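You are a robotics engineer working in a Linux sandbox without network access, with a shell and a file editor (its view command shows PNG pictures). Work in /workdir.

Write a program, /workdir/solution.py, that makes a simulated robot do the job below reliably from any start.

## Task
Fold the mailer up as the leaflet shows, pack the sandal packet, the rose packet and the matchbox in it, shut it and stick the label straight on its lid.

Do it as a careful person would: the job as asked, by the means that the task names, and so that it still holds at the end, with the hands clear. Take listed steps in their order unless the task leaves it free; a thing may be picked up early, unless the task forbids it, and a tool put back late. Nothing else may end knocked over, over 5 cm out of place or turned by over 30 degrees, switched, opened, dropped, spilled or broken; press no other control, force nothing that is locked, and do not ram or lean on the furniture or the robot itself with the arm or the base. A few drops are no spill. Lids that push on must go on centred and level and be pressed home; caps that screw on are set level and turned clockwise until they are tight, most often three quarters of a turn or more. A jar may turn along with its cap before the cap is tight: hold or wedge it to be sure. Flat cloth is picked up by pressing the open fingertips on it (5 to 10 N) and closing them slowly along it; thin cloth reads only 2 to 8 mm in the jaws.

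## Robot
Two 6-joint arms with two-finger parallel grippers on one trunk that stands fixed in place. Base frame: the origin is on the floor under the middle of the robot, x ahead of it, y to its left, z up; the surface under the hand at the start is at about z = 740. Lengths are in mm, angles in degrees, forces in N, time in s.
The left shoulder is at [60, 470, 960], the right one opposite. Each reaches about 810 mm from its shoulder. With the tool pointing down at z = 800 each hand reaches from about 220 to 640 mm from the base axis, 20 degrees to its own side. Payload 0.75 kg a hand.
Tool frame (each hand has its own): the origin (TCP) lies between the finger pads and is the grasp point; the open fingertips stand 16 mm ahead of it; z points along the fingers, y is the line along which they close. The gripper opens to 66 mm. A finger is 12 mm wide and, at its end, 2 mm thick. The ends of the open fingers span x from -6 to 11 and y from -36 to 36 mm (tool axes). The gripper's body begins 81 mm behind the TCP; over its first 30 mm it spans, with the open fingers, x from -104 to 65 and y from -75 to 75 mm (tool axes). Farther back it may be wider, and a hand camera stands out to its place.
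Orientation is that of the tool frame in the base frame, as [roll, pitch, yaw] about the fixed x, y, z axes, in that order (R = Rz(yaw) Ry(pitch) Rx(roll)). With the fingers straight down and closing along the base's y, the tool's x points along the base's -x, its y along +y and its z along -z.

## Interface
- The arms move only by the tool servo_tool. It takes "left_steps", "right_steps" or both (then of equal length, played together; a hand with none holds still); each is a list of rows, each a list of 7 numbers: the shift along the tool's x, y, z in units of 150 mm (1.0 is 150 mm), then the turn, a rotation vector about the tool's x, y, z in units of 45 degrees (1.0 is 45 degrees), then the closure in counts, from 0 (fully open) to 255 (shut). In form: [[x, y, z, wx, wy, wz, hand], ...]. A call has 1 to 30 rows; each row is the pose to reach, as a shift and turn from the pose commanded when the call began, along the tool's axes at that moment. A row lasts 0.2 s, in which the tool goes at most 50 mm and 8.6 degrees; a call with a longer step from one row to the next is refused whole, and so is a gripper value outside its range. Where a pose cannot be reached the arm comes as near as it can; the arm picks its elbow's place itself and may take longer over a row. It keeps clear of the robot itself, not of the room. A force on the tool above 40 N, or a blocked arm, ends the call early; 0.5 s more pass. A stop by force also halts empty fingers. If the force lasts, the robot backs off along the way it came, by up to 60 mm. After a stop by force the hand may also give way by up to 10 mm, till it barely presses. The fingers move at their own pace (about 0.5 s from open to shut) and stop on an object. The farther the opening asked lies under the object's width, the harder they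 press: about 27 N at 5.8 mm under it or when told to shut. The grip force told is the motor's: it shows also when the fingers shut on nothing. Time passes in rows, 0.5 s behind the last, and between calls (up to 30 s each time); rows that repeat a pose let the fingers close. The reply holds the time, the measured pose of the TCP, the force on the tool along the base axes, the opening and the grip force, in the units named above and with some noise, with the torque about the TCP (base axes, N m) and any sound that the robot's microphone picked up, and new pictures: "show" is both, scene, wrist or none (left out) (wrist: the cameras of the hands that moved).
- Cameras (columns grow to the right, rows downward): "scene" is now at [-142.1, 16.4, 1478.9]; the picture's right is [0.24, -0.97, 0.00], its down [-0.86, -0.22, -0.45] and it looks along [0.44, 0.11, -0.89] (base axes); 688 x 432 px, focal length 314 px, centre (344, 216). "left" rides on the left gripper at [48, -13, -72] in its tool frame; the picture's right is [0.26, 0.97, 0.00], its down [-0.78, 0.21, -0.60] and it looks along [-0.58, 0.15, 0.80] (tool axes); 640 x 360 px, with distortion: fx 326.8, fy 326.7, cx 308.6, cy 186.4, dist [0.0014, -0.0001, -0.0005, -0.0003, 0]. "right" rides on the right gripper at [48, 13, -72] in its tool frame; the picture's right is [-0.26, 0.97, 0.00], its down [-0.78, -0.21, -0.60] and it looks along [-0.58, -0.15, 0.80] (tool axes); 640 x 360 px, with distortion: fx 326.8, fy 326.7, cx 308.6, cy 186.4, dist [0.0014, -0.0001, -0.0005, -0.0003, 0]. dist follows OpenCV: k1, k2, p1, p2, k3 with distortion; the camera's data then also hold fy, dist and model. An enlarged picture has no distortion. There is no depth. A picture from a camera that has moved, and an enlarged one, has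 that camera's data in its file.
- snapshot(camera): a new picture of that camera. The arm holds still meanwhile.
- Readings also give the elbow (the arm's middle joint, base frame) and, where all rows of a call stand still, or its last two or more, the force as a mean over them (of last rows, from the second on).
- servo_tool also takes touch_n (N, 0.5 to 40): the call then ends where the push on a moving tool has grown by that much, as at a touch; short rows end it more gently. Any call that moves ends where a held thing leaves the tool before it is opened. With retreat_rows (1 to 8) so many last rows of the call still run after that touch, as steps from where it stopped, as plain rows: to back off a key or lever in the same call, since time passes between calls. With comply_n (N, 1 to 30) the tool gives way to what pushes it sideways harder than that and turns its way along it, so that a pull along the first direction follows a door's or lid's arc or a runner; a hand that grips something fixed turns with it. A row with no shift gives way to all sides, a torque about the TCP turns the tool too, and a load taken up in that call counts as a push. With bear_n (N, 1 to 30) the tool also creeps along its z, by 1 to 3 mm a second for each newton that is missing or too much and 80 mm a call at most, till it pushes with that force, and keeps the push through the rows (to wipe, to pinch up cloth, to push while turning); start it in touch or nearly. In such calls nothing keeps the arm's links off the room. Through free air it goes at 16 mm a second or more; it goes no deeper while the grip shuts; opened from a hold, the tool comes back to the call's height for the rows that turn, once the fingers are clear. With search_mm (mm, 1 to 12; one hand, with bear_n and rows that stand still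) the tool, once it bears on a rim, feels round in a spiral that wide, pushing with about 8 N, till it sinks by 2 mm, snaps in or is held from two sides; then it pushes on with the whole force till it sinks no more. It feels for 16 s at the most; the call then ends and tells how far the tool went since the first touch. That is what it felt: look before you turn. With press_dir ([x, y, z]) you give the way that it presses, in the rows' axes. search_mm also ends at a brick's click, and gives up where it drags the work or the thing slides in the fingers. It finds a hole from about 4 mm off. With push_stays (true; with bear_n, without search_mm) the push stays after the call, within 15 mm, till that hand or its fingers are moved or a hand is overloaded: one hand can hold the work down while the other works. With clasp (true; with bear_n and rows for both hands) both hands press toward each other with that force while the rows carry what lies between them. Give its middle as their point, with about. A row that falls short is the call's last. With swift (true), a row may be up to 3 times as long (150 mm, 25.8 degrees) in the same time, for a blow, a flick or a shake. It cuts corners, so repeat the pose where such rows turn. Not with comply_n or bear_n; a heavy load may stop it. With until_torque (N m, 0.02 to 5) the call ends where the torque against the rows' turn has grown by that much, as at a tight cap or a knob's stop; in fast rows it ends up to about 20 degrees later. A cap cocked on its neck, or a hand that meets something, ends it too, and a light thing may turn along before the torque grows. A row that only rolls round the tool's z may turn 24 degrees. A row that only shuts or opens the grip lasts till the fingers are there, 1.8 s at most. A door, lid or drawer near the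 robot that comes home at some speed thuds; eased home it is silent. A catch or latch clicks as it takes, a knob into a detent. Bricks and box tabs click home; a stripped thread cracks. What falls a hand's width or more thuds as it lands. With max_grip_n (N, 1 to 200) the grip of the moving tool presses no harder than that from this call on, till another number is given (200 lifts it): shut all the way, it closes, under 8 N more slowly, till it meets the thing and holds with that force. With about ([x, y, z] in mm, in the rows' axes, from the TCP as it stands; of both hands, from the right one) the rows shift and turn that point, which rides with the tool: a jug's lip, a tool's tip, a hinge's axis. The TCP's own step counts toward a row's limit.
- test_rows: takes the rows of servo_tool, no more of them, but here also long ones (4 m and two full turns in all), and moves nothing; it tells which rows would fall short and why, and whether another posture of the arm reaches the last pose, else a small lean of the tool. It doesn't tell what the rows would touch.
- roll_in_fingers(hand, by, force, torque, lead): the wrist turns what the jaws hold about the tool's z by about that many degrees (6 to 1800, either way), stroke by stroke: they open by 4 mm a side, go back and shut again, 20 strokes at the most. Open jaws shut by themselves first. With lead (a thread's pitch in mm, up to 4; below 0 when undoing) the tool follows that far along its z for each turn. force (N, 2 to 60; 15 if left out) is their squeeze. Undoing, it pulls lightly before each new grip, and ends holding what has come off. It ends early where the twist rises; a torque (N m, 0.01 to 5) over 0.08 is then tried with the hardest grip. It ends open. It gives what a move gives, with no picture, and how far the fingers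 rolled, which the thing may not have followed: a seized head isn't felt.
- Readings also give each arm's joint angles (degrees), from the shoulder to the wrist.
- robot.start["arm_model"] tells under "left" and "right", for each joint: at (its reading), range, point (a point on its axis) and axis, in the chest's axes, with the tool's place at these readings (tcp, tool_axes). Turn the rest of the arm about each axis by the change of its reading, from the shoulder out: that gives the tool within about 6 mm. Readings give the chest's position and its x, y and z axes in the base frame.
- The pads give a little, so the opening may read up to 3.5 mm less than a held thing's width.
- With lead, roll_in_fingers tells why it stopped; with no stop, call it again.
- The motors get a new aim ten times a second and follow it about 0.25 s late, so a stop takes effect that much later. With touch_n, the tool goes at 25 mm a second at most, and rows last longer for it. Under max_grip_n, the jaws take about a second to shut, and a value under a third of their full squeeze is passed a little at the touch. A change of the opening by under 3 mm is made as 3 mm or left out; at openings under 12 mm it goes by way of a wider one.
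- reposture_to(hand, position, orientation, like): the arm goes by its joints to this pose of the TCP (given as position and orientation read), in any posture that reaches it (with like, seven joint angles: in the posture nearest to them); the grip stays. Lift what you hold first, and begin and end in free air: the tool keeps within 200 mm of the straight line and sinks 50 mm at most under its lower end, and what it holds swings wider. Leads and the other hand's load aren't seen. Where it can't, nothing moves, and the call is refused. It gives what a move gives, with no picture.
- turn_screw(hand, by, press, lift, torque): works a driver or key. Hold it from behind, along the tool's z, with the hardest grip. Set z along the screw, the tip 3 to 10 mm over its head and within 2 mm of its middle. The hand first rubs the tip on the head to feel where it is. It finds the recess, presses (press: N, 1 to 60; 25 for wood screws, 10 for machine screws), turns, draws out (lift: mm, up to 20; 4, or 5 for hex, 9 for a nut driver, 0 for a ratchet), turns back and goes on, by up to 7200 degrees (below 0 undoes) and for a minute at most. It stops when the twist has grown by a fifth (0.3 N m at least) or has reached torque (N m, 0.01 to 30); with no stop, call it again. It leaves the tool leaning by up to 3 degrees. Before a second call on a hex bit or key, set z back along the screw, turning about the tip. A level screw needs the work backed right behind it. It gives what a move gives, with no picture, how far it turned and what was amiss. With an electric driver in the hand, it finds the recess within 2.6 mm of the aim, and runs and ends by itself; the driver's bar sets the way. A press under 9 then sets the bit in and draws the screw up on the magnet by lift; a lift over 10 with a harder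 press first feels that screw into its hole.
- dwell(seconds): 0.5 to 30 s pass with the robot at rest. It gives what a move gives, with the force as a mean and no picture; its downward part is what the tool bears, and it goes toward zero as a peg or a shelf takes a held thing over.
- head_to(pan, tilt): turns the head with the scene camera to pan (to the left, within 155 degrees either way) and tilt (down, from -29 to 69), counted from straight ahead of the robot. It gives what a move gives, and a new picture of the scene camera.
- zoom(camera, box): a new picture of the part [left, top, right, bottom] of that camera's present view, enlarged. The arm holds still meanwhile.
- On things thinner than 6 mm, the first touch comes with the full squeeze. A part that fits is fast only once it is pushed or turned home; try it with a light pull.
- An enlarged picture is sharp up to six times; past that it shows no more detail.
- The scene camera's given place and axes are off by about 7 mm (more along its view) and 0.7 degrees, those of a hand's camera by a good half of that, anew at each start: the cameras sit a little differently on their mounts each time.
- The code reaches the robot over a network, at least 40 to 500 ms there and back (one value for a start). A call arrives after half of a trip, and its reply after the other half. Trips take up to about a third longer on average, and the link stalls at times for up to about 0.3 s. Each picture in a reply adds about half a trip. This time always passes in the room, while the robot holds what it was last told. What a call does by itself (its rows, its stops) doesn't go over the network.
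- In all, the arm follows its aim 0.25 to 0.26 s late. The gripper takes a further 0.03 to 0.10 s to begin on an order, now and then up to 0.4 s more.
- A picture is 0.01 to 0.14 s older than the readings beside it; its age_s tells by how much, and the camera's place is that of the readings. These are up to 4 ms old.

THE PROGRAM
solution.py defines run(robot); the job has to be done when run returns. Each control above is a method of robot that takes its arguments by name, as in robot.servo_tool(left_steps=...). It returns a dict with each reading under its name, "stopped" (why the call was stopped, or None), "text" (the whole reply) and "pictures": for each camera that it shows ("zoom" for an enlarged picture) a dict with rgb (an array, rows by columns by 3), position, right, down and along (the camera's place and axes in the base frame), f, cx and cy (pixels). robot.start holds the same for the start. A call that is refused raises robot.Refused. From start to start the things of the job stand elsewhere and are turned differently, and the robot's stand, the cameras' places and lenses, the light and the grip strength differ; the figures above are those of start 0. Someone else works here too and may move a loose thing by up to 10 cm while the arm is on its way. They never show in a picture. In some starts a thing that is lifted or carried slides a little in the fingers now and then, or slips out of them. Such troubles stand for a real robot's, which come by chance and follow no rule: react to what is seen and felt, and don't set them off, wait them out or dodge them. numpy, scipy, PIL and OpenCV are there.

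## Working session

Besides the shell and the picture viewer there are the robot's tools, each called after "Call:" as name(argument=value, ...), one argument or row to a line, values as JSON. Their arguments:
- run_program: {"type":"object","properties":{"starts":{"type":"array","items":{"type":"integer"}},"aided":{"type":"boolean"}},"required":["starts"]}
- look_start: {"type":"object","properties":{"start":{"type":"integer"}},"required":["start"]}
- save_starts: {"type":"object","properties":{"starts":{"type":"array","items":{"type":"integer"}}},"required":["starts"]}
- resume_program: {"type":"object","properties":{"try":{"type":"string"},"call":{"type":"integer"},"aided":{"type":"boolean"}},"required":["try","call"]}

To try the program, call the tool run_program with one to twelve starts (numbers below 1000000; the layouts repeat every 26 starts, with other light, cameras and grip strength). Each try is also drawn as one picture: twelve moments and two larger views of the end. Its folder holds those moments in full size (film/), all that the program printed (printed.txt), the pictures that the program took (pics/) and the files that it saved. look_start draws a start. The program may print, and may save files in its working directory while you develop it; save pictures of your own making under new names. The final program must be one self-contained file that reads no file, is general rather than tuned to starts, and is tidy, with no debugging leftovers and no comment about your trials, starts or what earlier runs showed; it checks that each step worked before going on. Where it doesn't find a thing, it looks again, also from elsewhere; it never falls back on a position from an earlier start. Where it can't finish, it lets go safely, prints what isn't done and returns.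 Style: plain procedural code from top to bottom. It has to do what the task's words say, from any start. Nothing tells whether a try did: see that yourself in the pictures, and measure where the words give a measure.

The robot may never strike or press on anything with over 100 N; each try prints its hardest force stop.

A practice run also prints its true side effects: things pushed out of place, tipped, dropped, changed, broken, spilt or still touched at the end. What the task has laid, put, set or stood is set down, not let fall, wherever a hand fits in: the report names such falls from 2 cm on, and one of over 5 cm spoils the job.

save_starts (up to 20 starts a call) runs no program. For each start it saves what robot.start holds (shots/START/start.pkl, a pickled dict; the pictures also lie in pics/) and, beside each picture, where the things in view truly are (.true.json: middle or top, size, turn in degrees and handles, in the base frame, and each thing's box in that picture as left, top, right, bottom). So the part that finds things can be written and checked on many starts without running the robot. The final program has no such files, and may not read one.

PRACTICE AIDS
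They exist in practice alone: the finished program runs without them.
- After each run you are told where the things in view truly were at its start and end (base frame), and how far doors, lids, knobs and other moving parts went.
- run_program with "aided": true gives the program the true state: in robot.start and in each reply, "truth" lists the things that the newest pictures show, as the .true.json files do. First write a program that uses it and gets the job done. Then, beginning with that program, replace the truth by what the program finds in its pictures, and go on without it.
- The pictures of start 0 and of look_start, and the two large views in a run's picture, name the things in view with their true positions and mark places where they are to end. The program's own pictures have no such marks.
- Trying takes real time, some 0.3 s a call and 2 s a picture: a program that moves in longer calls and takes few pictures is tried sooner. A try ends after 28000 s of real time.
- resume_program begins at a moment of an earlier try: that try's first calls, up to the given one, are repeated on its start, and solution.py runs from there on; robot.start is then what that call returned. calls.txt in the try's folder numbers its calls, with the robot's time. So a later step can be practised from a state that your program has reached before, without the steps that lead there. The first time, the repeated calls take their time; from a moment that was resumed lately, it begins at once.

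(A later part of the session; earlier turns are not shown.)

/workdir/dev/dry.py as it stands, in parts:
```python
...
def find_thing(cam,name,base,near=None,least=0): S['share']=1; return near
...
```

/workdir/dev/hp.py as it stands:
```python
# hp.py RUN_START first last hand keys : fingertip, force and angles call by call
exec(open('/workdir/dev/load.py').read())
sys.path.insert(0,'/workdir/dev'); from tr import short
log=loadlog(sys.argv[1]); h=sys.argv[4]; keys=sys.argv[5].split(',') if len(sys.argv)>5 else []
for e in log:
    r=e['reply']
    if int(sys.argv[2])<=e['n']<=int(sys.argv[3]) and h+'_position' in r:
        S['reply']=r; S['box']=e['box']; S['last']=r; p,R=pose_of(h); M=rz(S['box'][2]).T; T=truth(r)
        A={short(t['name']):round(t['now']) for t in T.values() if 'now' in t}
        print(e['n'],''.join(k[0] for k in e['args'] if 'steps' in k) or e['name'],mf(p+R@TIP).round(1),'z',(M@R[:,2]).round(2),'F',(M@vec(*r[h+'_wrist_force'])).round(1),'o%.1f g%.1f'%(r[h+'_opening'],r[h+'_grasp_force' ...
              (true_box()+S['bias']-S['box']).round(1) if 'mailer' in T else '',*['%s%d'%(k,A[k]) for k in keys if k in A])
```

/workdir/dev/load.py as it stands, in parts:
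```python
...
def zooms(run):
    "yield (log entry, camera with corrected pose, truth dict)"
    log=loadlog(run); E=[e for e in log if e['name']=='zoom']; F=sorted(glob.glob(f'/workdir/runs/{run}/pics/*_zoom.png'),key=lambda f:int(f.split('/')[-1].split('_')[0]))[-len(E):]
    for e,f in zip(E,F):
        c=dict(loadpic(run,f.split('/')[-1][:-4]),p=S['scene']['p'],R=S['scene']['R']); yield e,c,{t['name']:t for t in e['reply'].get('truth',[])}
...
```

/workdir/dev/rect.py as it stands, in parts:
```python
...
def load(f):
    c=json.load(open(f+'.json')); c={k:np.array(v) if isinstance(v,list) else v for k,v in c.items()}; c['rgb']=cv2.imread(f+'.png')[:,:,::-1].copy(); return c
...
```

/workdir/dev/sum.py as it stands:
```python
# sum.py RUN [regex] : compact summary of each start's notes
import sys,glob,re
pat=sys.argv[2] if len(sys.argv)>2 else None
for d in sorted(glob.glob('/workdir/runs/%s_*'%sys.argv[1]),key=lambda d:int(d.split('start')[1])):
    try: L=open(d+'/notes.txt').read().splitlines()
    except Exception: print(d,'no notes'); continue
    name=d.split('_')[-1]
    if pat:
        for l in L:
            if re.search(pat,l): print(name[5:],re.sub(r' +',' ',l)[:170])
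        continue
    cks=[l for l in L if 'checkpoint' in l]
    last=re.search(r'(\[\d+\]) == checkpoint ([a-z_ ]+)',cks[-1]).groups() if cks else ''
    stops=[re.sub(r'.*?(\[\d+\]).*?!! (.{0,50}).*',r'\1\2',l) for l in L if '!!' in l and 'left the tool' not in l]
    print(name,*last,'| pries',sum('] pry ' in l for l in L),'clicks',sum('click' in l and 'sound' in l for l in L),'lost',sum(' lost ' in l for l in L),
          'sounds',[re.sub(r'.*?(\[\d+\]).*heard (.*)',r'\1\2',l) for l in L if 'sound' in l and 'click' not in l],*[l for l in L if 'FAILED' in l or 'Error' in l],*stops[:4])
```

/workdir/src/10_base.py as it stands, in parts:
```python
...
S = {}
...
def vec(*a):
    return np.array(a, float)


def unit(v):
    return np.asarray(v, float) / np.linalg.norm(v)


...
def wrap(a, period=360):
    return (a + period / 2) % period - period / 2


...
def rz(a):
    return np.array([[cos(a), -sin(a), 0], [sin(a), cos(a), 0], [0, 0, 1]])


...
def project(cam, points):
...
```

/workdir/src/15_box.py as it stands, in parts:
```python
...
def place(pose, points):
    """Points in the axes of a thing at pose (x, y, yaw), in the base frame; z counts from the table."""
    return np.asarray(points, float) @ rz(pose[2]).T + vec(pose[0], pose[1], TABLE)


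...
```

```bash
cd /workdir && cat dev/zp.py dev/tile.py; ls runs/074_start25/pics | tail -32 | tr '\n' ' '; python3 dev/zp.py 074_start24 33 53; python3 dev/zp.py 074_start25 33 333 343; python3 dev/hp.py 074_start25 334 339 right; python3 dev/sum.py 074 "\] matchbox \[|hover matchbox" | cut -c1-90
```

```text
# zp.py RUN_START n... : file names of the pictures taken at those calls
import sys,pickle,glob
def files(run):
    log=pickle.load(open(f'/workdir/runs/{run}/log.pkl','rb'))['log']
    E=[e for e in log if e['name']=='zoom']; F=sorted(glob.glob(f'/workdir/runs/{run}/pics/*_zoom.png'),key=lambda f:int(f.split('/')[-1].split('_')[0]))[-len(E):]
    return {e['n']:f for e,f in zip(E,F)}
if __name__=='__main__':
    F=files(sys.argv[1]); print(*[F[int(n)] for n in sys.argv[2:]]) if len(sys.argv)>2 else print(*F)
import sys, cv2, numpy as np
# tile.py out cols scale files...
out,cols,sc=sys.argv[1],int(sys.argv[2]),float(sys.argv[3])
ims=[]
for f in sys.argv[4:]:
    im=cv2.imread(f); im=cv2.resize(im,None,fx=sc,fy=sc,interpolation=cv2.INTER_AREA if sc<1 else cv2.INTER_CUBIC)
    cv2.putText(im,f.split('/')[-1][:-4],(4,14),0,.5,(0,255,255),1); ims.append(im)
H=max(i.shape[0] for i in ims);W=max(i.shape[1] for i in ims)
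ims=[cv2.copyMakeBorder(i,0,H-i.shape[0],0,W-i.shape[1],0) for i in ims]
while len(ims)%cols: ims.append(ims[0]*0)
cv2.imwrite(out,np.vstack([np.hstack(ims[i:i+cols]) for i in range(0,len(ims),cols)]))
401_right.json 401_right.png 403_zoom.json 403_zoom.png 404_zoom.json 404_zoom.png 405_zoom.json 405_zoom.png 407_right.json 407_right.png 409_zoom.json 409_zoom.png 410_zoom.json 410_zoom.png 411_zoom.json 411_zoom.png 413_right.json 413_right.png 415_zoom.json 415_zoom.png 416_zoom.json 416_zoom.png 417_zoom.json 417_zoom.png 420_right.json 420_right.png 422_zoom.json 422_zoom.png 423_zoom.json 423_zoom.png 424_zoom.json 424_zoom.png /workdir/runs/074_start24/pics/043_zoom.png /workdir/runs/074_start24/pics/068_zoom.png
/workdir/runs/074_start25/pics/044_zoom.png /workdir/runs/074_start25/pics/382_zoom.png /workdir/runs/074_start25/pics/393_zoom.png
334 r [248.9 172.2  67. ] z [-0.26  0.07 -0.96] F [ 2.6 -9.1  1.6] o53.3 g0.0 [0.6 0.1 0.1]
335 r [248.9 171.3  27.2] z [-0.26  0.07 -0.96] F [ 0.4 -0.8  2.6] o53.3 g0.1 [0.5 0.1 0.1]
336 r [251.5 175.6   8.7] z [-0.25  0.06 -0.97] F [ 1.2 -3.4  3.4] o53.3 g0.0 [0.5 0.1 0.1]
337 r [250.6 175.2   7.5] z [-0.25  0.06 -0.97] F [ 3.1 -7.3  3.1] o16.6 g7.2 [0.5 0.1 0.1]
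338 r [250.4 174.5   7.6] z [-0.25  0.06 -0.97] F [ 0.7 -2.5 -0.5] o53.6 g0.1 [0.5 0.1 0.1]
339 r [250.8 174.7  36.6] z [-0.25  0.06 -0.97] F [ 0.6  0.3 -6.9] o53.6 g0.0 [0.5 0.1 0.1]
1 [33] matchbox [1.0] [ 416.4 -232.6 70.4] err [4.4 1.4 0.4]
1 [59] matchbox [1.0] [ 416.4 -232.6 -109.6] err [4.4 1.4 0.4]
1 [72] matchbox [1.0] [ 416.4 -232.6 -109.6] err [4.4 1.4 0.4]
1 [74] hover matchbox [0.78] [-0.6 -0.2 -0.1]
1 [84] matchbox [0.9] [ 502.5 -290. 119.6] err [4.5 2. 0.6]
1 [388] matchbox [0.87] [ 502.4 -290. -60.5] err [4.4 2. 0.5]
1 [390] hover matchbox [0.0] None
1 [394] matchbox [0.0] None
1 [396] matchbox [0.8] [ 446.4 -284.9 120.4] err [4.4 2.1 0.4]
1 [398] hover matchbox [0.88] [ 0.9 -0.6 0.4]
2 [33] matchbox [0.73] [ 369.6 -215.5 102.7] err [ 5.6 2.5 -0.3]
2 [48] hover matchbox [0.83] [-1.5 0.1 1. ]
2 [58] matchbox [0.9] [ 530.5 -230.8 119.6] err [ 4.5 4.2 -0.4]
2 [71] matchbox [0.91] [ 530.5 -230.8 -60.5] err [ 4.5 4.2 -0.5]
2 [332] matchbox [0.9] [ 530.5 -230.8 -60.9] err [ 4.5 4.2 -0.9]
2 [334] hover matchbox [0.74] [ 0.3 -1.8 1.1]
6 [33] matchbox [0.76] [575. 12.4 52.4] err [5. 2.4 3.4]
6 [67] matchbox [0.81] [ 512.6 -25.5 -129.2] err [5.6 1.5 2.8]
6 [69] hover matchbox [0.63] [-0.3 0.2 -3. ]
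6 [79] matchbox [0.8] [ 625.3 -186.3 -92.6] err [5.3 2.7 0.4]
6 [134] matchbox [0.77] [ 625.3 -186.2 -92.6] err [5.3 2.8 0.4]
6 [147] matchbox [0.77] [ 625.3 -186.2 -92.6] err [5.3 2.8 0.4]
6 [383] matchbox [0.79] [ 625.4 -186.1 -93.4] err [ 5.4 2.9 -0.4]
6 [385] hover matchbox [0.95] [-0.4 -1.2 1. ]
7 [33] matchbox [0.89] [ 357.5 -234.4 -2.5] err [ 3.5 1.6 -2.5]
7 [48] hover matchbox [0.8] [-0.5 -1.2 2.4]
7 [59] matchbox [0.73] [ 579. -213.6 -89.8] err [ 3. 1.4 -1.8]
7 [72] matchbox [0.71] [ 578.9 -213.6 -89.8] err [ 2.9 1.4 -1.8]
7 [85] matchbox [0.71] [ 578.9 -213.6 -89.8] err [ 2.9 1.4 -1.8]
7 [323] matchbox [0.7] [ 578.8 -213.4 -89.3] err [ 2.8 1.6 -1.3]
7 [325] hover matchbox [0.71] [-0.7 -1.7 0.9]
10 [33] matchbox [1.0] [ 448.3 -129.4 3. ] err [1.3 4.6 1. ]
10 [49] hover matchbox [0.86] [-2.1 -2.9 0.2]
10 [59] matchbox [0.89] [ 545.7 -244.1 118.1] err [ 1.7 6.9 -0.9]
10 [72] matchbox [0.86] [ 545.6 -244.2 -62. ] err [ 1.6 6.8 -1. ]
10 [345] matchbox [0.84] [ 545.6 -244.2 -62.1] err [ 1.6 6.8 -1.1]
10 [347] hover matchbox [0.53] [-0. -3.1 2.2]
11 [33] matchbox [0.77] [ 447.8 -229.8 34. ] err [ 1.8 -3.8 2. ]
11 [59] matchbox [0.76] [ 447.8 -229.9 -146.2] err [ 1.8 -3.9 1.8]
11 [311] matchbox [0.77] [ 447.8 -229.8 -146.1] err [ 1.8 -3.8 1.9]
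11 [313] hover matchbox [0.75] [ 1.1 -0.5 -3.3]
17 [33] matchbox [0.76] [ 516.7 -272.6 158.5] err [9.7 1.4 0.5]
17 [59] matchbox [0.84] [ 516.6 -272.6 -21.8] err [9.6 1.4 0.2]
17 [72] matchbox [0.84] [ 516.6 -272.6 -21.8] err [9.6 1.4 0.2]
17 [85] matchbox [0.81] [ 516.7 -272.6 -21.7] err [9.7 1.4 0.3]
17 [98] matchbox [0.84] [ 516.6 -272.6 -21.8] err [9.6 1.4 0.2]
17 [359] matchbox [0.81] [ 516.7 -272.6 -21.8] err [9.7 1.4 0.2]
17 [361] hover matchbox [0.8] [-3.7 -2.6 1. ]
19 [33] matchbox [0.83] [ 460.3 -121.1 129.4] err [ 2.3 1.9 -0.6]
19 [48] hover matchbox [0.84] [-1. -1.2 2.5]
19 [58] matchbox [0.74] [ 504.5 -244.6 -90.2] err [ 3.5 2.4 -0.2]
19 [71] matchbox [0.73] [ 504.6 -244.7 -90.2] err [ 3.6 2.3 -0.2]
19 [329] matchbox [0.76] [ 504.6 -244.8 -90.4] err [ 3.6 2.2 -0.4]
19 [331] hover matchbox [0.5] [-1. -2.3 1.1]
21 [33] matchbox [0.74] [ 449.2 -275.9 79.4] err [ 0.2 -0.9 -1.6]
21 [59] matchbox [0.74] [ 449.2 -275.9 -100.6] err [ 0.2 -0.9 -1.6]
21 [72] matchbox [0.74] [ 449.2 -275.9 -100.5] err [ 0.2 -0.9 -1.5]
21 [330] matchbox [0.74] [ 449.2 -276. -100.6] err [ 0.2 -1. -1.6]
21 [332] hover matchbox [0.98] [ 0.1 -0.9 1. ]
22 [33] matchbox [0.84] [ 580.7 -172. 34.5] err [-4.3 2. 2.5]
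22 [59] matchbox [0.83] [ 580.7 -172. -145.4] err [-4.3 2. 2.6]
22 [72] matchbox [0.84] [ 580.6 -172. -145.5] err [-4.4 2. 2.5]
22 [309] matchbox [0.84] [ 580.7 -171.9 -145.4] err [-4.3 2.1 2.6]
22 [311] hover matchbox [0.97] [ 0.6 1. -2.6]
22 [321] matchbox [0.67] [ 441.8 -245.7 118.3] err [-4.2 0.3 -0.7]
22 [324] matchbox [0.67] [ 441.9 -245.8 -61.4] err [-4.1 0.2 -0.4]
22 [326] hover matchbox [1.0] [0.5 1.8 0.1]
24 [33] matchbox [0.61] [ 595.5 -186.7 -0.8] err [ 4.5 -2.7 -4.8]
24 [53] matchbox [0.6] None
24 [55] matchbox [0.6] None
24 [58] matchbox [0.57] None
24 [60] matchbox [0.6] None
25 [33] matchbox [0.73] [ 534.5 -261.9 164.9] err [ 0.5 2.1 -1.1]
25 [72] matchbox [0.84] [ 534.6 -262. -15.2] err [ 0.6 2. -1.2]
25 [333] matchbox [0.73] [ 534.6 -262. -15.3] err [ 0.6 2. -1.3]
25 [335] hover matchbox [0.97] [3.9 1.8 1. ]
25 [343] matchbox [0.69] [ 539.2 -264. -19.2] err [ 8.2 -1. -4.2]
25 [345] hover matchbox [0.42] None
25 [349] matchbox [0.71] [ 539.1 -264. -19.3] err [ 8.1 -1. -4.3]
25 [351] hover matchbox [0.42] None
25 [355] matchbox [0.71] [ 539.1 -264. -19.3] err [ 8.1 -1. -4.3]
25 [357] hover matchbox [0.42] None
25 [361] matchbox [0.71] [ 539.1 -264. -19.3] err [ 8.1 -1. -4.3]
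25 [363] hover matchbox [0.42] None
25 [367] matchbox [0.71] [ 539.1 -264. -19.3] err [ 8.1 -1. -4.3]
25 [369] hover matchbox [0.42] None
```

```bash
cd /workdir && ls runs/074_start25/pics | grep right.png | tail -8 | tr '\n' ' '; P=runs/074_start25/pics; python3 dev/tile.py /tmp/t.png 3 0.7 runs/074_start24/pics/043_zoom.png $P/044_zoom.png $P/382_zoom.png $P/385_right.png $P/393_zoom.png $P/395_right.png; python3 dev/sum.py 074 "hover (sandal|rose)" | awk '{$2="";print}' | sed 's/hover //; s/packet//' | tr '\n' ';'
```

```text
352_right.png 369_right.png 384_right.png 395_right.png 401_right.png 407_right.png 413_right.png 420_right.png 1  sandal  [0.89] [0.9 0.9 0.7];1  sandal  [0.91] [ 1.2 -1.3 1.2];1  rose  [0.91] [ 1.3 -0.9 0.7];2  sandal  [0.89] [-0.9 -0.9 -0.1];2  sandal  [0.83] [-0.4 -1.9 -0.6];2  rose  [0.53] [-1.2 -2. -2.7];2  rose  [0.83] [ 1.1 -0.7 0.4];6  rose  [0.78] [-0.6 -1.5 0.8];6  sandal  [0.74] [ 0.7 -1.5 1.5];6  sandal  [0.91] [-0.6 -1.5 1.2];6  rose  [0.89] [-0.5 -1.8 1.1];7  rose  [0.81] [ 0.4 -1.8 0.4];7  sandal  [0.75] [ 0.8 -0.9 0.2];7  rose  [0.91] [ 0. -1.4 0.6];10  sandal  [0.99] [-0.3 -1.2 0.4];10  sandal  [0.56] [ 2.5 -3.1 0.8];10  rose  [0.5] [ 0.7 -3. 0.4];11  sandal  [0.94] [ 0.2 -1.6 0.2];11  sandal  [0.81] [ 2.5 -2. 2.6];11  sandal  [0.95] [ 2.3 -0.8 0.1];11  rose  [0.97] [ 1.6 0.3 -0.3];17  rose  [0.78] [-2.3 -2.4 1.9];17  sandal  [0.76] [-3.9 -0.6 1. ];17  rose  [0.84] [-3.5 -3.8 1. ];19  rose  [0.63] [-2. -1.3 2.3];19  sandal  [0.59] [ 0.4 -3.7 -0.6];19  rose  [0.59] [ 0.4 -2.4 0.8];21  sandal  [0.87] [-0.4 0.7 0.6];21  sandal  [0.0] None;21  sandal  [0.88] [-0.6 -3. -3. ];21  sandal  [0.89] [ 1.1 -0.3 0.8];21  rose  [0.98] [ 0.6 -1.3 -0.4];22  sandal  [0.99] [-0.8 -0.3 0.6];22  sandal  [1.0] [1.3 0.6 0.3];22  rose  [0.98] [ 0.7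 0.4 -0.1];24  sandal  [0.0] None;25  sandal  [0.97] [ 2.6 3.9 -0.8];25  rose  [1.0] [ 3.1 1. -0.2];25  sandal  [1.0] [ 4.5 2. -0.9];25  rose  [0.97] [3. 3.1 0.8];[ WARN:0@0.041] global loadsave.cpp:275 findDecoder imread_('runs/074_start25/pics/385_right.png'): can't open/read file: check file path/integrity
Traceback (most recent call last):
  File "/workdir/dev/tile.py", line 6, in <module>
    im=cv2.imread(f); im=cv2.resize(im,None,fx=sc,fy=sc,interpolation=cv2.INTER_AREA if sc<1 else cv2.INTER_CUBIC)
                         ~~~~~~~~~~^^^^^^^^^^^^^^^^^^^^^^^^^^^^^^^^^^^^^^^^^^^^^^^^^^^^^^^^^^^^^^^^^^^^^^^^^^^^^^^
cv2.error: OpenCV(4.12.0) /io/opencv/modules/imgproc/src/resize.cpp:4208: error: (-215:Assertion failed) !ssize.empty() in function 'resize'
```

View /tmp/t.png

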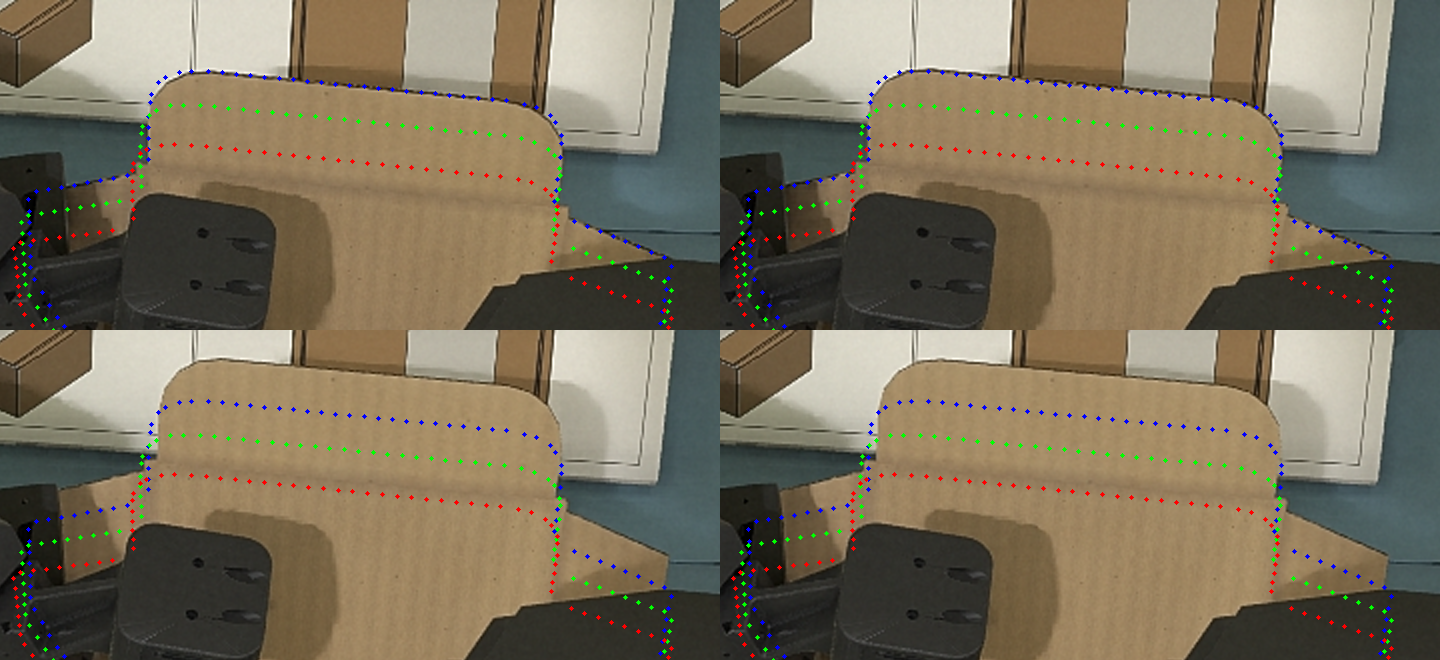

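```bash
cd /workdir && P=runs/074_start25/pics; python3 dev/tile.py /tmp/t.png 3 0.65 runs/074_start24/pics/043_zoom.png $P/044_zoom.png $P/382_zoom.png $P/384_right.png $P/393_zoom.png $P/395_right.png
```

```text
(no output)
```

View /tmp/t.png

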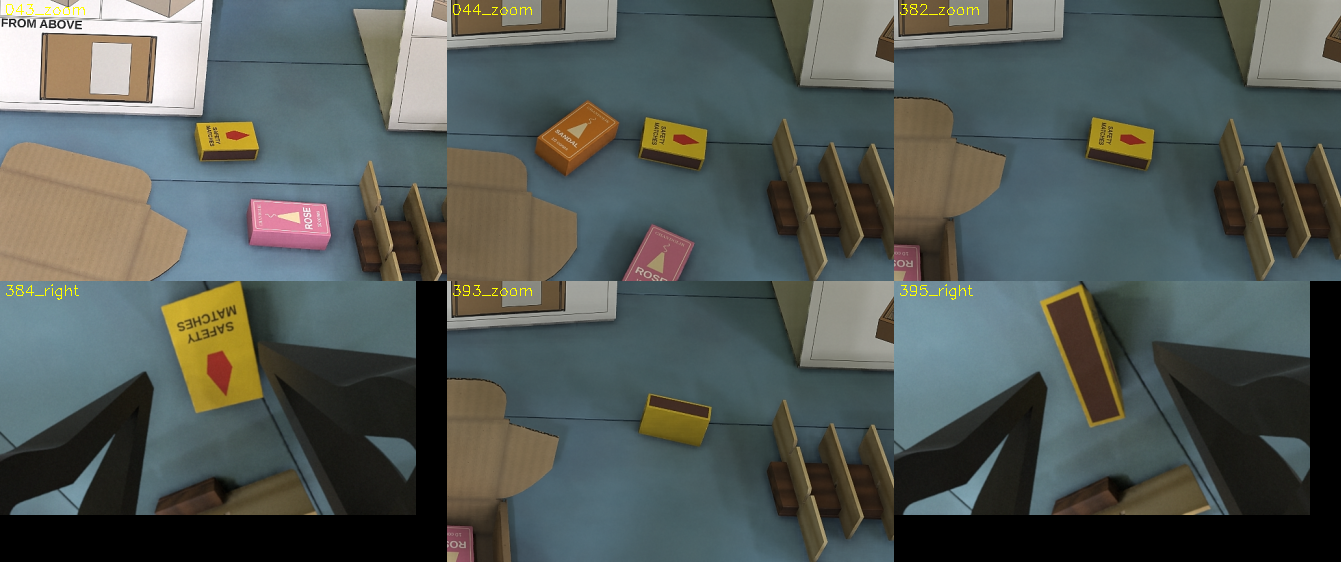

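```bash
cd /workdir && cat dev/load.py; python3 - <<'EOF'
import pickle
log=pickle.load(open('/workdir/runs/074_start25/log.pkl','rb'))['log']
for e in log:
    if 333<=e['n']<=340:
        t=[t for t in e['reply'].get('truth',[]) if t['name']=='matchbox']
        r=e['reply']
        print(e['n'],[(x['centre'],x['yaw'],x['tilt']) for x in t],r.get('right_position'),r.get('right_opening'),r.get('heard'),r.get('clock'),{k:v for k,v in e['args'].items() if 'steps' not in k})
for e in log:
    if e['n'] in (337,): print(e['reply']['text'][:600]); print(e['args'])
EOF
grep -n "calib\|offset" runs/074_start25/notes.txt | head
```

```text
import glob,pickle,sys
for f in sorted(glob.glob('/workdir/src/*.py')): exec(open(f).read())
np.set_printoptions(precision=2,suppress=True,linewidth=200)
def note(*a): print(*a)
def loadlog(run):
    d=pickle.load(open(f'/workdir/runs/{run}/log.pkl','rb')); S.update(d['S']); return d['log']
def loadpic(run,name):
    import json
    f=f'/workdir/runs/{run}/pics/{name}'; c=json.load(open(f+'.json')); c['rgb']=cv2.imread(f+'.png')[:,:,::-1].copy(); return camera_of(c)
def jac(h,q):
    p,R=forward(h,q); J=np.zeros((6,6))
    for j in range(6):
        d=np.zeros(6); d[j]=.01; p2,R2=forward(h,q+d); J[:3,j]=(p2-p)/1000/np.radians(.01); J[3:,j]=turn_of(R2@R.T)/.01
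    return J
exec(open('/workdir/dev/common.py').read())
def zooms(run):
    "yield (log entry, camera with corrected pose, truth dict)"
    log=loadlog(run); E=[e for e in log if e['name']=='zoom']; F=sorted(glob.glob(f'/workdir/runs/{run}/pics/*_zoom.png'),key=lambda f:int(f.split('/')[-1].split('_')[0]))[-len(E):]
    for e,f in zip(E,F):
        c=dict(loadpic(run,f.split('/')[-1][:-4]),p=S['scene']['p'],R=S['scene']['R']); yield e,c,{t['name']:t for t in e['reply'].get('truth',[])}
def true_angles(T): return {n:T['mailer '+l]['now'] for n,l in LONG.items() if 'mailer '+l in T}
def truth(r=None): return {t['name']: t for t in (r or S.get('last') or S['reply']).get('truth', [])}
333 [([534.0, -264.0, 748.0], 166.0, 0)] None None None None {'camera': 'scene', 'box': [366, 179, 480, 251]}
334 [([534.0, -264.0, 748.0], 166.0, 0)] [524.2, -273.2, 815.4] 53.3 None 953.6 {'show': 'none', 'max_grip_n': 200}
335 [([534.0, -264.0, 748.0], 166.0, 0)] [522.7, -272.6, 775.8] 53.3 None 955.6 {'show': 'wrist'}
336 [([549.0, -268.0, 758.0], 174.0, 90)] [526.8, -275.0, 757.4] 53.3 None 957.6 {'show': 'none'}
337 [([531.0, -263.0, 759.0], -15.0, 90)] [526.4, -274.1, 756.2] 16.6 None 962.2 {'show': 'none', 'max_grip_n': 9}
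338 [([531.0, -263.0, 758.0], 165.0, 90)] [525.8, -274.0, 756.3] 53.6 None 964.3 {'show': 'none'}
339 [([531.0, -263.0, 758.0], 165.0, 90)] [526.5, -274.8, 785.2] 53.6 None 965.9 {'show': 'none'}
340 [([531.0, -263.0, 758.0], 165.0, 90)] [285.3, -423.6, 1039.2] 53.6 None 970.1 {'show': 'none'}
clock: 962.2
left_position: [279.7, 400.5, 1042.2]
left_orientation: [-173.4, -1.6, -173.4]
left_wrist_force: [0.2, -0.2, -0.2]
left_mean force: [-0.02, -0.01, 0.02]
left_ft_torque: [0.02, 0.0, -0.03]
left_opening: 22.6
left_grasp_force: 0.1
left_joint angles: [11.7, -24.9, 0.0, 118.1, 6.8, 86.3, 17.9]
left_elbow: [-10.9, 485.0, 1256.9]
right_position: [526.4, -274.1, 756.2]
right_orientation: [-178.4, -12.2, 73.3]
right_wrist_force: [-7.3, -3.1, 3.1]
right_mean force: [-5.67, -1.9, 2.87]
right_ft_torque: [-0.04, -0.27, -0.04]
right_opening: 16.6
right_grasp_force: 7.2
right_joint angles: [18.
{'show': 'none', 'right_steps': [[-5.662516571443325e-16, -6.216642536346628e-16, -1.0455306168954674e-16, 3.391970037077045e-16, -4.372240139302142e-16, -1.9217355491955926e-16, 255.0], [-5.662516571443325e-16, -6.216642536346628e-16, -1.0455306168954674e-16, 3.391970037077045e-16, -4.372240139302142e-16, -1.9217355491955926e-16, 255.0], [-5.662516571443325e-16, -6.216642536346628e-16, -1.0455306168954674e-16, 3.391970037077045e-16, -4.372240139302142e-16, -1.9217355491955926e-16, 255.0], [-5.662516571443325e-16, -6.216642536346628e-16, -1.0455306168954674e-16, 3.391970037077045e-16, -4.372240139302142e-16, -1.9217355491955926e-16, 255.0], [-5.662516571443325e-16, -6.216642536346628e-16, -1.0455306168954674e-16, 3.391970037077045e-16, -4.372240139302142e-16, -1.9217355491955926e-16, 255.0], [-5.662516571443325e-16, -6.216642536346628e-16, -1.0455306168954674e-16, 3.391970037077045e-16, -4.372240139302142e-16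, -1.9217355491955926e-16, 255.0], [-5.662516571443325e-16, -6.216642536346628e-16, -1.0455306168954674e-16, 3.391970037077045e-16, -4.372240139302142e-16, -1.9217355491955926e-16, 255.0]], 'max_grip_n': 9}
1:[24] calibrated [6, 6] 0.44 [286.3 -35.  -95. ] {'left': array([-1.7,  0.5, -0.2,  5.6, -0.4,  4.3]), 'right': array([-0.4, -0.4, -0.1,  3. , -1.3, -3.8])}
```

```bash
cd /workdir && sed -n 1,250p src/20_see.py
```

```text
# ---------------------------------------------------------------- the flat blank

HALF_OUTLINE = [(11.2, -99), (83.3, -99), (83.3, -97.5), (105.5, -96), (130.3, -82), (130.3, -57), (127, -53.3),
                (133.8, -52), (133.8, -49.4), (184.9, -46.3), (184.9, -9.5), (187.8, -9), (187.8, 9), (184.9, 9.5),
                (184.9, 46.3), (133.8, 49.4), (133.8, 52), (127, 53.3), (130.3, 57), (130.3, 82), (105.5, 96),
                (83.3, 97.5), (80.3, 98.9), (90.7, 102.9), (100.8, 112.3), (109.5, 125.6), (117.5, 143), (117.5, 180.5),
                (78, 194), (78, 198), (73, 198), (73, 223), (71.6, 232.4), (65.3, 239.3), (55, 241.3)]
OUTLINE = np.array(HALF_OUTLINE + [(-x, y) for x, y in HALF_OUTLINE[::-1]] + [(-9, -92), (-4, -88.5), (4, -88.5), (9, -92)])


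def edge_samples(polygon, step=4.0, shortest=9.0):
    """Points along an anticlockwise polygon, and the outward normals there."""
    points, normals = [], []
    for a, b in zip(polygon, np.roll(polygon, -1, 0)):
        length = np.linalg.norm(b - a)
        if length >= shortest:
            d = (b - a) / length
            for t in np.linspace(3, length - 3, max(2, int(length / step))):
                points.append([*(a + d * t), 0])
                normals.append([d[1], -d[0], 0])
    return np.array(points), np.array(normals)


def warmth(rgb):
    """Red less blue; that as a share of the brightness, high on card and below zero on the table; and the brightness."""
    im = cv2.GaussianBlur(rgb.astype(np.float32), (0, 0), 0.7)
    red = im[..., 0] - im[..., 2]
    return red, red / (im.sum(2) + 20), im.sum(2)


def sample(image, uv):
    return map_coordinates(image, [uv[..., 1], uv[..., 0]], order=1, cval=np.nan)


def from_above(cam, x_range, y_range, pitch, height):
    """The picture laid on a level plane: rows run along the base's y, columns along its x."""
    x, y = np.meshgrid(np.arange(*x_range, pitch), np.arange(*y_range, pitch))
    uv = project(cam, np.stack([x, y, x * 0 + height], -1)).astype(np.float32)
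    return cv2.remap(cam["rgb"], uv[..., 0], uv[..., 1], cv2.INTER_LINEAR)


def picture_normals(cam, points, along, outward):
    """Pixels of points on edges, and the edges' outward normals in the picture."""
    uv = project(cam, points)
    t = project(cam, points + along * 0.1) - uv
    n = np.column_stack([t[:, 1], -t[:, 0]]) / np.linalg.norm(t, axis=1)[:, None]
    return uv, n * np.sign(((project(cam, points + outward * 0.1) - uv) * n).sum(1))[:, None]


def strongest(steps, offsets):
    """For each row of edge strengths, the offset of its peak and the peak's height."""
    top = steps.max(1, keepdims=True)
    near = abs(np.arange(steps.shape[1])[None] - steps.argmax(1)[:, None]) < 5
    weight = np.clip(steps - 0.6 * top, 0, None) * near
    return (weight * offsets).sum(1) / (weight.sum(1) + 1e-9), top[:, 0]


def card_edges(images, uv, normals, reach):
    """Where card gives way to table or white paper along each normal, within reach pixels."""
    offsets = np.arange(-reach - 3, reach + 3.01, 0.5)
    line = uv[:, None] + offsets[None, :, None] * normals[:, None]
    red, share, bright = (sample(image, line) for image in images)
    paper = (share[:, 12:] < np.minimum(0.09, share[:, :-12] - 0.06)) & (bright[:, 12:] > bright[:, :-12] * 1.1)
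    crossing = (share[:, :-12] > 0.06) & ((share[:, 12:] < -0.02) | paper)
    shift, strength = strongest(np.nan_to_num(np.where(crossing, red[:, 4:-8] - red[:, 8:-4], 0)), offsets[6:-6])
    return uv + shift[:, None] * normals, strength > 5


def fit_to_blank(cam, pose, reaches=(30, 16, 8, 4, 3)):
    """The camera, moved till the flat blank at pose fits its picture; None if it does not fit."""
    images = warmth(cam["rgb"])
    local, outward = edge_samples(OUTLINE)
    outward = outward @ rz(pose[2]).T
    for reach in reaches:
        points = place(pose, local)
        points[:, 2] += np.where(((cam["p"] - points) * outward).sum(1) > 0, 0.4, CARD)
        uv, normals = picture_normals(cam, points, np.cross(outward, UP), outward)
        found, ok = card_edges(images, uv, normals, reach)
        if ok.sum() < 60:
            return None

        def misfit(x):
            return np.r_[((project(nudged(cam, x), points[ok]) - found[ok]) * normals[ok]).sum(1), x * 0.02]

        fit = least_squares(misfit, np.zeros(6), loss="cauchy", f_scale=max(0.5, reach / 6))
        cam = nudged(cam, fit.x)
    return dict(cam, support=int(ok.sum())) if np.median(abs(fit.fun)) < 0.45 and ok.sum() > 80 else None


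def zoom_on(points, margin=12):
    """An enlarged scene picture that holds all the points, with the scene camera's corrected pose."""
    wide = S["scene"]
    height, width = wide["rgb"].shape[:2]
    uv = project(wide, np.asarray(points))
    low, high = uv.min(0) - margin, uv.max(0) + margin
    half = np.minimum(max((high[0] - low[0]) / width, (high[1] - low[1]) / height, 1 / 6), 1) * vec(width, height) / 2
    middle = np.clip((low + high) / 2, half, vec(width, height) - half)
    box = [int(round(x)) for x in (*(middle - half), *(middle + half))]
    return dict(camera_of(S["robot"].zoom(camera="scene", box=box)["pictures"]["zoom"]), p=wide["p"], R=wide["R"])


def blank_pose_seen(cam, pose):
    """The flat blank's pose near a rough one, with the camera's pose taken as right; None if it does not fit."""
    fitted = fit_to_blank(cam, pose)
    if fitted is None:
        return None
    corners = place(pose, np.c_[OUTLINE, np.full(len(OUTLINE), CARD)])
    uv = project(fitted, corners)
    fit = least_squares(lambda x: (project(cam, place(x, np.c_[OUTLINE, np.full(len(OUTLINE), CARD)])) - uv).ravel(), pose)
    return fit.x


# ---------------------------------------------------------------- calibration

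def finger_edges(opening):
    """Points on the fingers' outlines as a hand camera sees them (tool axes), with directions along and outward."""
    near, far = vec(7.6, opening / 2, 16), vec(-2.3, opening / 2, 16)
    back = near + vec(0, 2.3, 0)
    lines = [(near, far, vec(0, -0.5, 1), np.linspace(0.2, 0.8, 6)),
             (far, far + vec(-0.353, 0.096, -1) * 35, vec(-1, -1, 0), np.linspace(0.1, 1, 10)),
             (back, back + vec(0.198, 0.443, -1) * 35, vec(1, 1, 0), np.linspace(0.1, 1, 10))]
    rows = [np.array([a + (b - a) * t, unit(b - a), out]) * vec(1, side, 1)
            for side in (1, -1) for a, b, out, ts in lines for t in ts]
    return np.array(rows).transpose(1, 0, 2)


def find_fingers(mounted, pictures, opening):
    """The fingers' outline in the pictures of a hand camera whose pose is given in the tool's axes."""
    points, along, outward = finger_edges(opening)
    bright = cv2.GaussianBlur(np.mean([rgb.max(2) for rgb in pictures], 0).astype(np.float32), (0, 0), 0.7)
    level = np.log(bright + 25)

    def contrast(shift):
        uv, n = picture_normals(nudged(mounted, np.r_[shift, 0, 0, 0]), points, along, outward)
        return np.nanmean(np.clip(sample(level, uv + 4 * n) - sample(level, uv - 4 * n), -0.4, 0.4))

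    grid = np.arange(-12, 12.1, 2)
    shift = max((vec(x, y, z) for x in grid for y in grid for z in (-9, -6, -3, 0, 3, 6, 9)), key=contrast)
    for reach in (10, 6, 3):
        uv, n = picture_normals(nudged(mounted, np.r_[shift, 0, 0, 0]), points, along, outward)
        offsets = np.arange(-reach - 1, reach + 1.01, 0.5)
        line = np.nan_to_num(sample(bright, uv[:, None] + offsets[None, :, None] * n[:, None]))
        found = uv + strongest(line[:, 2:] - line[:, :-2], offsets[1:-1])[0][:, None] * n
        shift = least_squares(lambda x: ((project(nudged(mounted, np.r_[x, 0, 0, 0]), points) - found) * n).sum(1),
                              shift, loss="cauchy", f_scale=reach / 6).x
    return points, found, n


def viewing_poses(hand, target):
    """Poses from which a hand's camera sees the target, with the wrist bent and rolled in many ways."""
    side = SIDE[hand]
    out = unit((target - shoulder(hand)) * vec(1, 1, 0))
    across = np.cross(UP, out) * side
    poses = []
    for lean, sideways, roll in ((5, 0, -40), (25, 20, -110), (15, -28, 30), (35, -10, 100), (45, 10, 150), (0, 15, 60)):
        along = unit(-UP + out * np.tan(np.radians(lean)) + across * np.tan(np.radians(sideways)))
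        R = tool_axes(along, across * side) @ rz(-roll * side)
        look = R @ vec(-0.58, 0.15 * side, 0.80)
        p = target - unit(look - UP * 0.35) * 290 - R @ vec(48, -13 * side, -72)
        p = np.clip(p, vec(270, -200, 890), vec(500, 250, 1000))
        for _ in range(30):
            if reachable(hand, p, R) and joints_for(hand, p, R)[2] > 40:
                poses.append((p, R))
                break
            p = p - out * 10
    return poses


def survey(hand, blank):
    """Look at the flat blank from several poses; each view tells where the hand's camera truly was."""
    views, pictures = [], []
    for p, R in viewing_poses(hand, place(blank, (0, 50, 0))):
        if play({hand: rows_swing(hand, p, R, OPEN, rest=3)}, show="wrist"):
            continue
        reply = S["reply"]
        told = camera_of(reply["pictures"][hand])
        tcp, axes = read_pose(reply, hand)
        mounted = dict(told, p=axes.T @ (told["p"] - tcp), R=axes.T @ told["R"])
        pictures.append(told["rgb"])
        for twist in (0, -4, 4):
            fitted = fit_to_blank(nudged(told, np.r_[0, 0, 0, axes[:, 2] * twist]), blank)
            if fitted is not None:
                views.append((read_joints(reply, hand), fitted))
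                break
    play({hand: rows_swing(hand, *parked(hand))})
    if len(views) < 4:
        return None
    return dict(views=views, mounted=mounted, fingers=find_fingers(mounted, pictures, reply[hand + "_opening"]))


def solve_calibration(surveys, blank):
    """Joint offsets and camera mounts of both arms, and the blank's true pose, that explain all the views."""
    spread = np.r_[np.tile([1.5, 0.4, 0.4, 3, 2, 5, 4, 4, 4, 0.4, 0.4, 0.4], 2), 15, 15, 2]

    def misfit(x):
        errors = [x / spread * 0.6]
        shift = rz(x[26])
        for k, hand in enumerate(HANDS):
            own = x[12 * k:12 * k + 12]
            mounted = nudged(surveys[hand]["mounted"], own[6:])
            for q, seen in surveys[hand]["views"]:
                p, R = forward(hand, q + own[:6])
                axes = shift @ seen["R"] @ mounted["R"].T
                centre = shift @ (seen["p"] - place(blank, (0, 0, 0))) + place(blank, (0, 0, 0)) + vec(x[24], x[25], 0)
                errors.append(np.r_[centre - axes @ mounted["p"] - p, turn_of(axes @ R.T) * 4])
            points, found, normals = surveys[hand]["fingers"]
            errors.append(((project(mounted, points) - found) * normals).sum(1))
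        return np.concatenate(errors)

    fit = least_squares(misfit, np.zeros(27))
    fit = least_squares(misfit, fit.x, loss="soft_l1", f_scale=0.7)
    for k, hand in enumerate(HANDS):
        S["offset"][hand] = fit.x[12 * k:12 * k + 6]
        S["mount"][hand] = nudged(surveys[hand]["mounted"], fit.x[12 * k + 6:12 * k + 12])
    return blank + fit.x[24:], float(np.sqrt(np.mean(fit.fun**2)))


def find_blank():
    """Find the flat blank in the scene picture."""
    for _ in range(3):
        cam = zoom_on([(x, y, TABLE) for x in (200, 680) for y in (-300, 400)], margin=0)
        rough, score = search_mailer(cam)
        if score > 0.45:
            cam = zoom_on(place(rough, np.c_[OUTLINE, OUTLINE[:, 0] * 0]))
            pose = blank_pose_seen(cam, rough)
            if pose is not None:
                return pose, cam
    raise Failed("the flat mailer was not found")


def calibrate():
    """Use the flat blank as a target to learn where the fingers and the cameras truly are."""
    play({hand: rows_swing(hand, *parked(hand), OPEN) for hand in HANDS})
    S["scene"] = camera_of(S["robot"].head_to(pan=2, tilt=50)["pictures"]["scene"])
    blank, cam = find_blank()
    for _ in range(4):
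        surveys = {hand: survey(hand, blank) for hand in HANDS}
        before, (blank, cam) = blank, find_blank()
        if None in surveys.values() or np.abs(wrap(blank - before)).max() > 1.0:
            continue
        true_blank, error = solve_calibration(surveys, blank)
        fitted = fit_to_blank(cam, true_blank, (60, 30, 16, 8, 4, 3))
        note("calibrated", [len(s["views"]) for s in surveys.values()], error, true_blank, S["offset"])
        if error < 1.2 and fitted is not None:
            S["scene"].update(p=fitted["p"], R=fitted["R"])
            S["box"] = true_blank
            return
    raise Failed("the arms could not be calibrated on the blank")
```

```bash
cd /workdir && cat > dev/mb.py <<'EOF'
exec(open('/workdir/dev/load.py').read())
import re
# collect zoom pictures in which goods were measured
out=[]
for d in sorted(glob.glob('/workdir/runs/07[34]_start*')):
    run=d.split('/')[-1]
    N={}
    for l in open(d+'/notes.txt'):
        m=re.match(r'\[(\d+)\] (matchbox|sandal packet|rose packet) \[[\d.]+\]',l)
        if m: N[int(m[1])]=m[2]
    seen=set()
    for e,c,T in zooms(run):
        n=N.get(e['n'])
        if n and n in T:
            key=(n,tuple(T[n]['centre']))
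            if key in seen: continue
            seen.add(key)
            out.append((run,e['n'],n,c,vec(*T[n]['centre'][:2],T[n]['yaw'])+vec(*S.get('bias',np.zeros(3))[:2],0),T[n]))
pickle.dump(out,open('/tmp/goods.pkl','wb')); print(len(out))
EOF
python3 dev/mb.py; python3 - <<'EOF'
exec(open('/workdir/dev/load.py').read())
D=pickle.load(open('/tmp/goods.pkl','rb')); done=set()
for run,n,name,c,p,t in D:
    if name!='matchbox' or t['tilt'] or run in done: continue
    hsv=cv2.cvtColor(cv2.GaussianBlur(c['rgb'].astype(np.float32),(0,0),0.6),cv2.COLOR_RGB2HSV)
    q=find_thing(c,name,0.75,p,0.3)
    if q is None: continue
    s=np.sign((rz(q[2]).T@(c['p']-place(q,(0,0,0))))[0]); v=unit(rz(q[2]).T@(c['p']-place(q,(0,0,0))))
    if abs(v[0])<0.4: continue
    done.add(run)
    uv=project(c,place(q,[(s*18.5,y,9) for y in range(-15,16,3)])).round().astype(int)
    top=project(c,place(q,[(x,y,17) for y in (-2,25) for x in (-15,15)])).round().astype(int)
    H=hsv[uv[:,1],uv[:,0]]; H[:,0]=wrap(H[:,0])
    print(run,S['share'],np.median(H,0),np.median(hsv[top[:,1],top[:,0]],0),np.median(hsv.reshape(-1,3),0))
EOF
```

```text
125
073_start10 [0.99] [15.89  0.4  72.3 ] [ 48.07   0.82 219.36] [169.02   0.32 138.19]
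073_start12 [0.64] [ 3.85  0.27 63.74] [ 49.65   0.79 185.97] [197.17   0.31 114.69]
073_start15 [0.74] [15.96  0.41 57.95] [ 46.95   0.84 167.15] [185.09   0.23 103.43]
073_start16 [1.0] [26.05  0.5  33.98] [ 49.91   0.83 161.47] [172.51   0.25  99.77]
073_start2 [0.99] [22.59  0.53 47.37] [ 46.18   0.84 204.63] [155.91   0.18 115.55]
073_start3 [0.64] [ 2.69  0.27 66.33] [ 48.72   0.79 187.82] [197.21   0.31 142.65]
073_start5 [0.73] [15.71  0.41 82.31] [ 46.29   0.81 239.18] [ 46.91   0.21 154.52]
073_start6 [0.76] [12.36  0.4  55.01] [ 47.     0.83 179.5 ] [ 43.81   0.24 113.43]
073_start7 [0.89] [15.15  0.41 40.41] [ 47.52   0.83 187.9 ] [185.98   0.25 110.57]
073_start9 [0.76] [16.93  0.43 54.94] [ 46.43   0.83 219.19] [186.09   0.19 126.38]
074_start1 [0.9] [22.67  0.6  21.43] [ 48.59   0.86 116.41] [181.69   0.26  66.9 ]
074_start10 [1.0] [15.69  0.4  71.14] [ 48.31   0.83 217.95] [169.84   0.28 137.96]
074_start17 [0.76] [15.51  0.32 49.56] [ 51.09   0.81 161.95] [188.42   0.29  97.67]
074_start2 [0.91] [23.6   0.53 48.11] [ 46.33   0.85 203.19] [155.     0.19 119.32]
074_start22 [0.84] [13.49  0.38 50.01] [ 48.06   0.84 155.5 ] [185.08   0.25  98.98]
074_start24 [0.6] [ 3.7   0.31 63.27] [ 47.47   0.8  202.34] [192.87   0.28 157.94]
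074_start25 [0.73] [13.55  0.34 47.98] [ 49.57   0.82 159.66] [186.66   0.27  96.14]
074_start6 [0.76] [12.36  0.4  55.01] [ 47.     0.83 179.5 ] [ 43.81   0.24 113.43]
074_start7 [0.89] [15.15  0.41 40.41] [ 47.52   0.83 187.9 ] [185.98   0.25 110.57]
```

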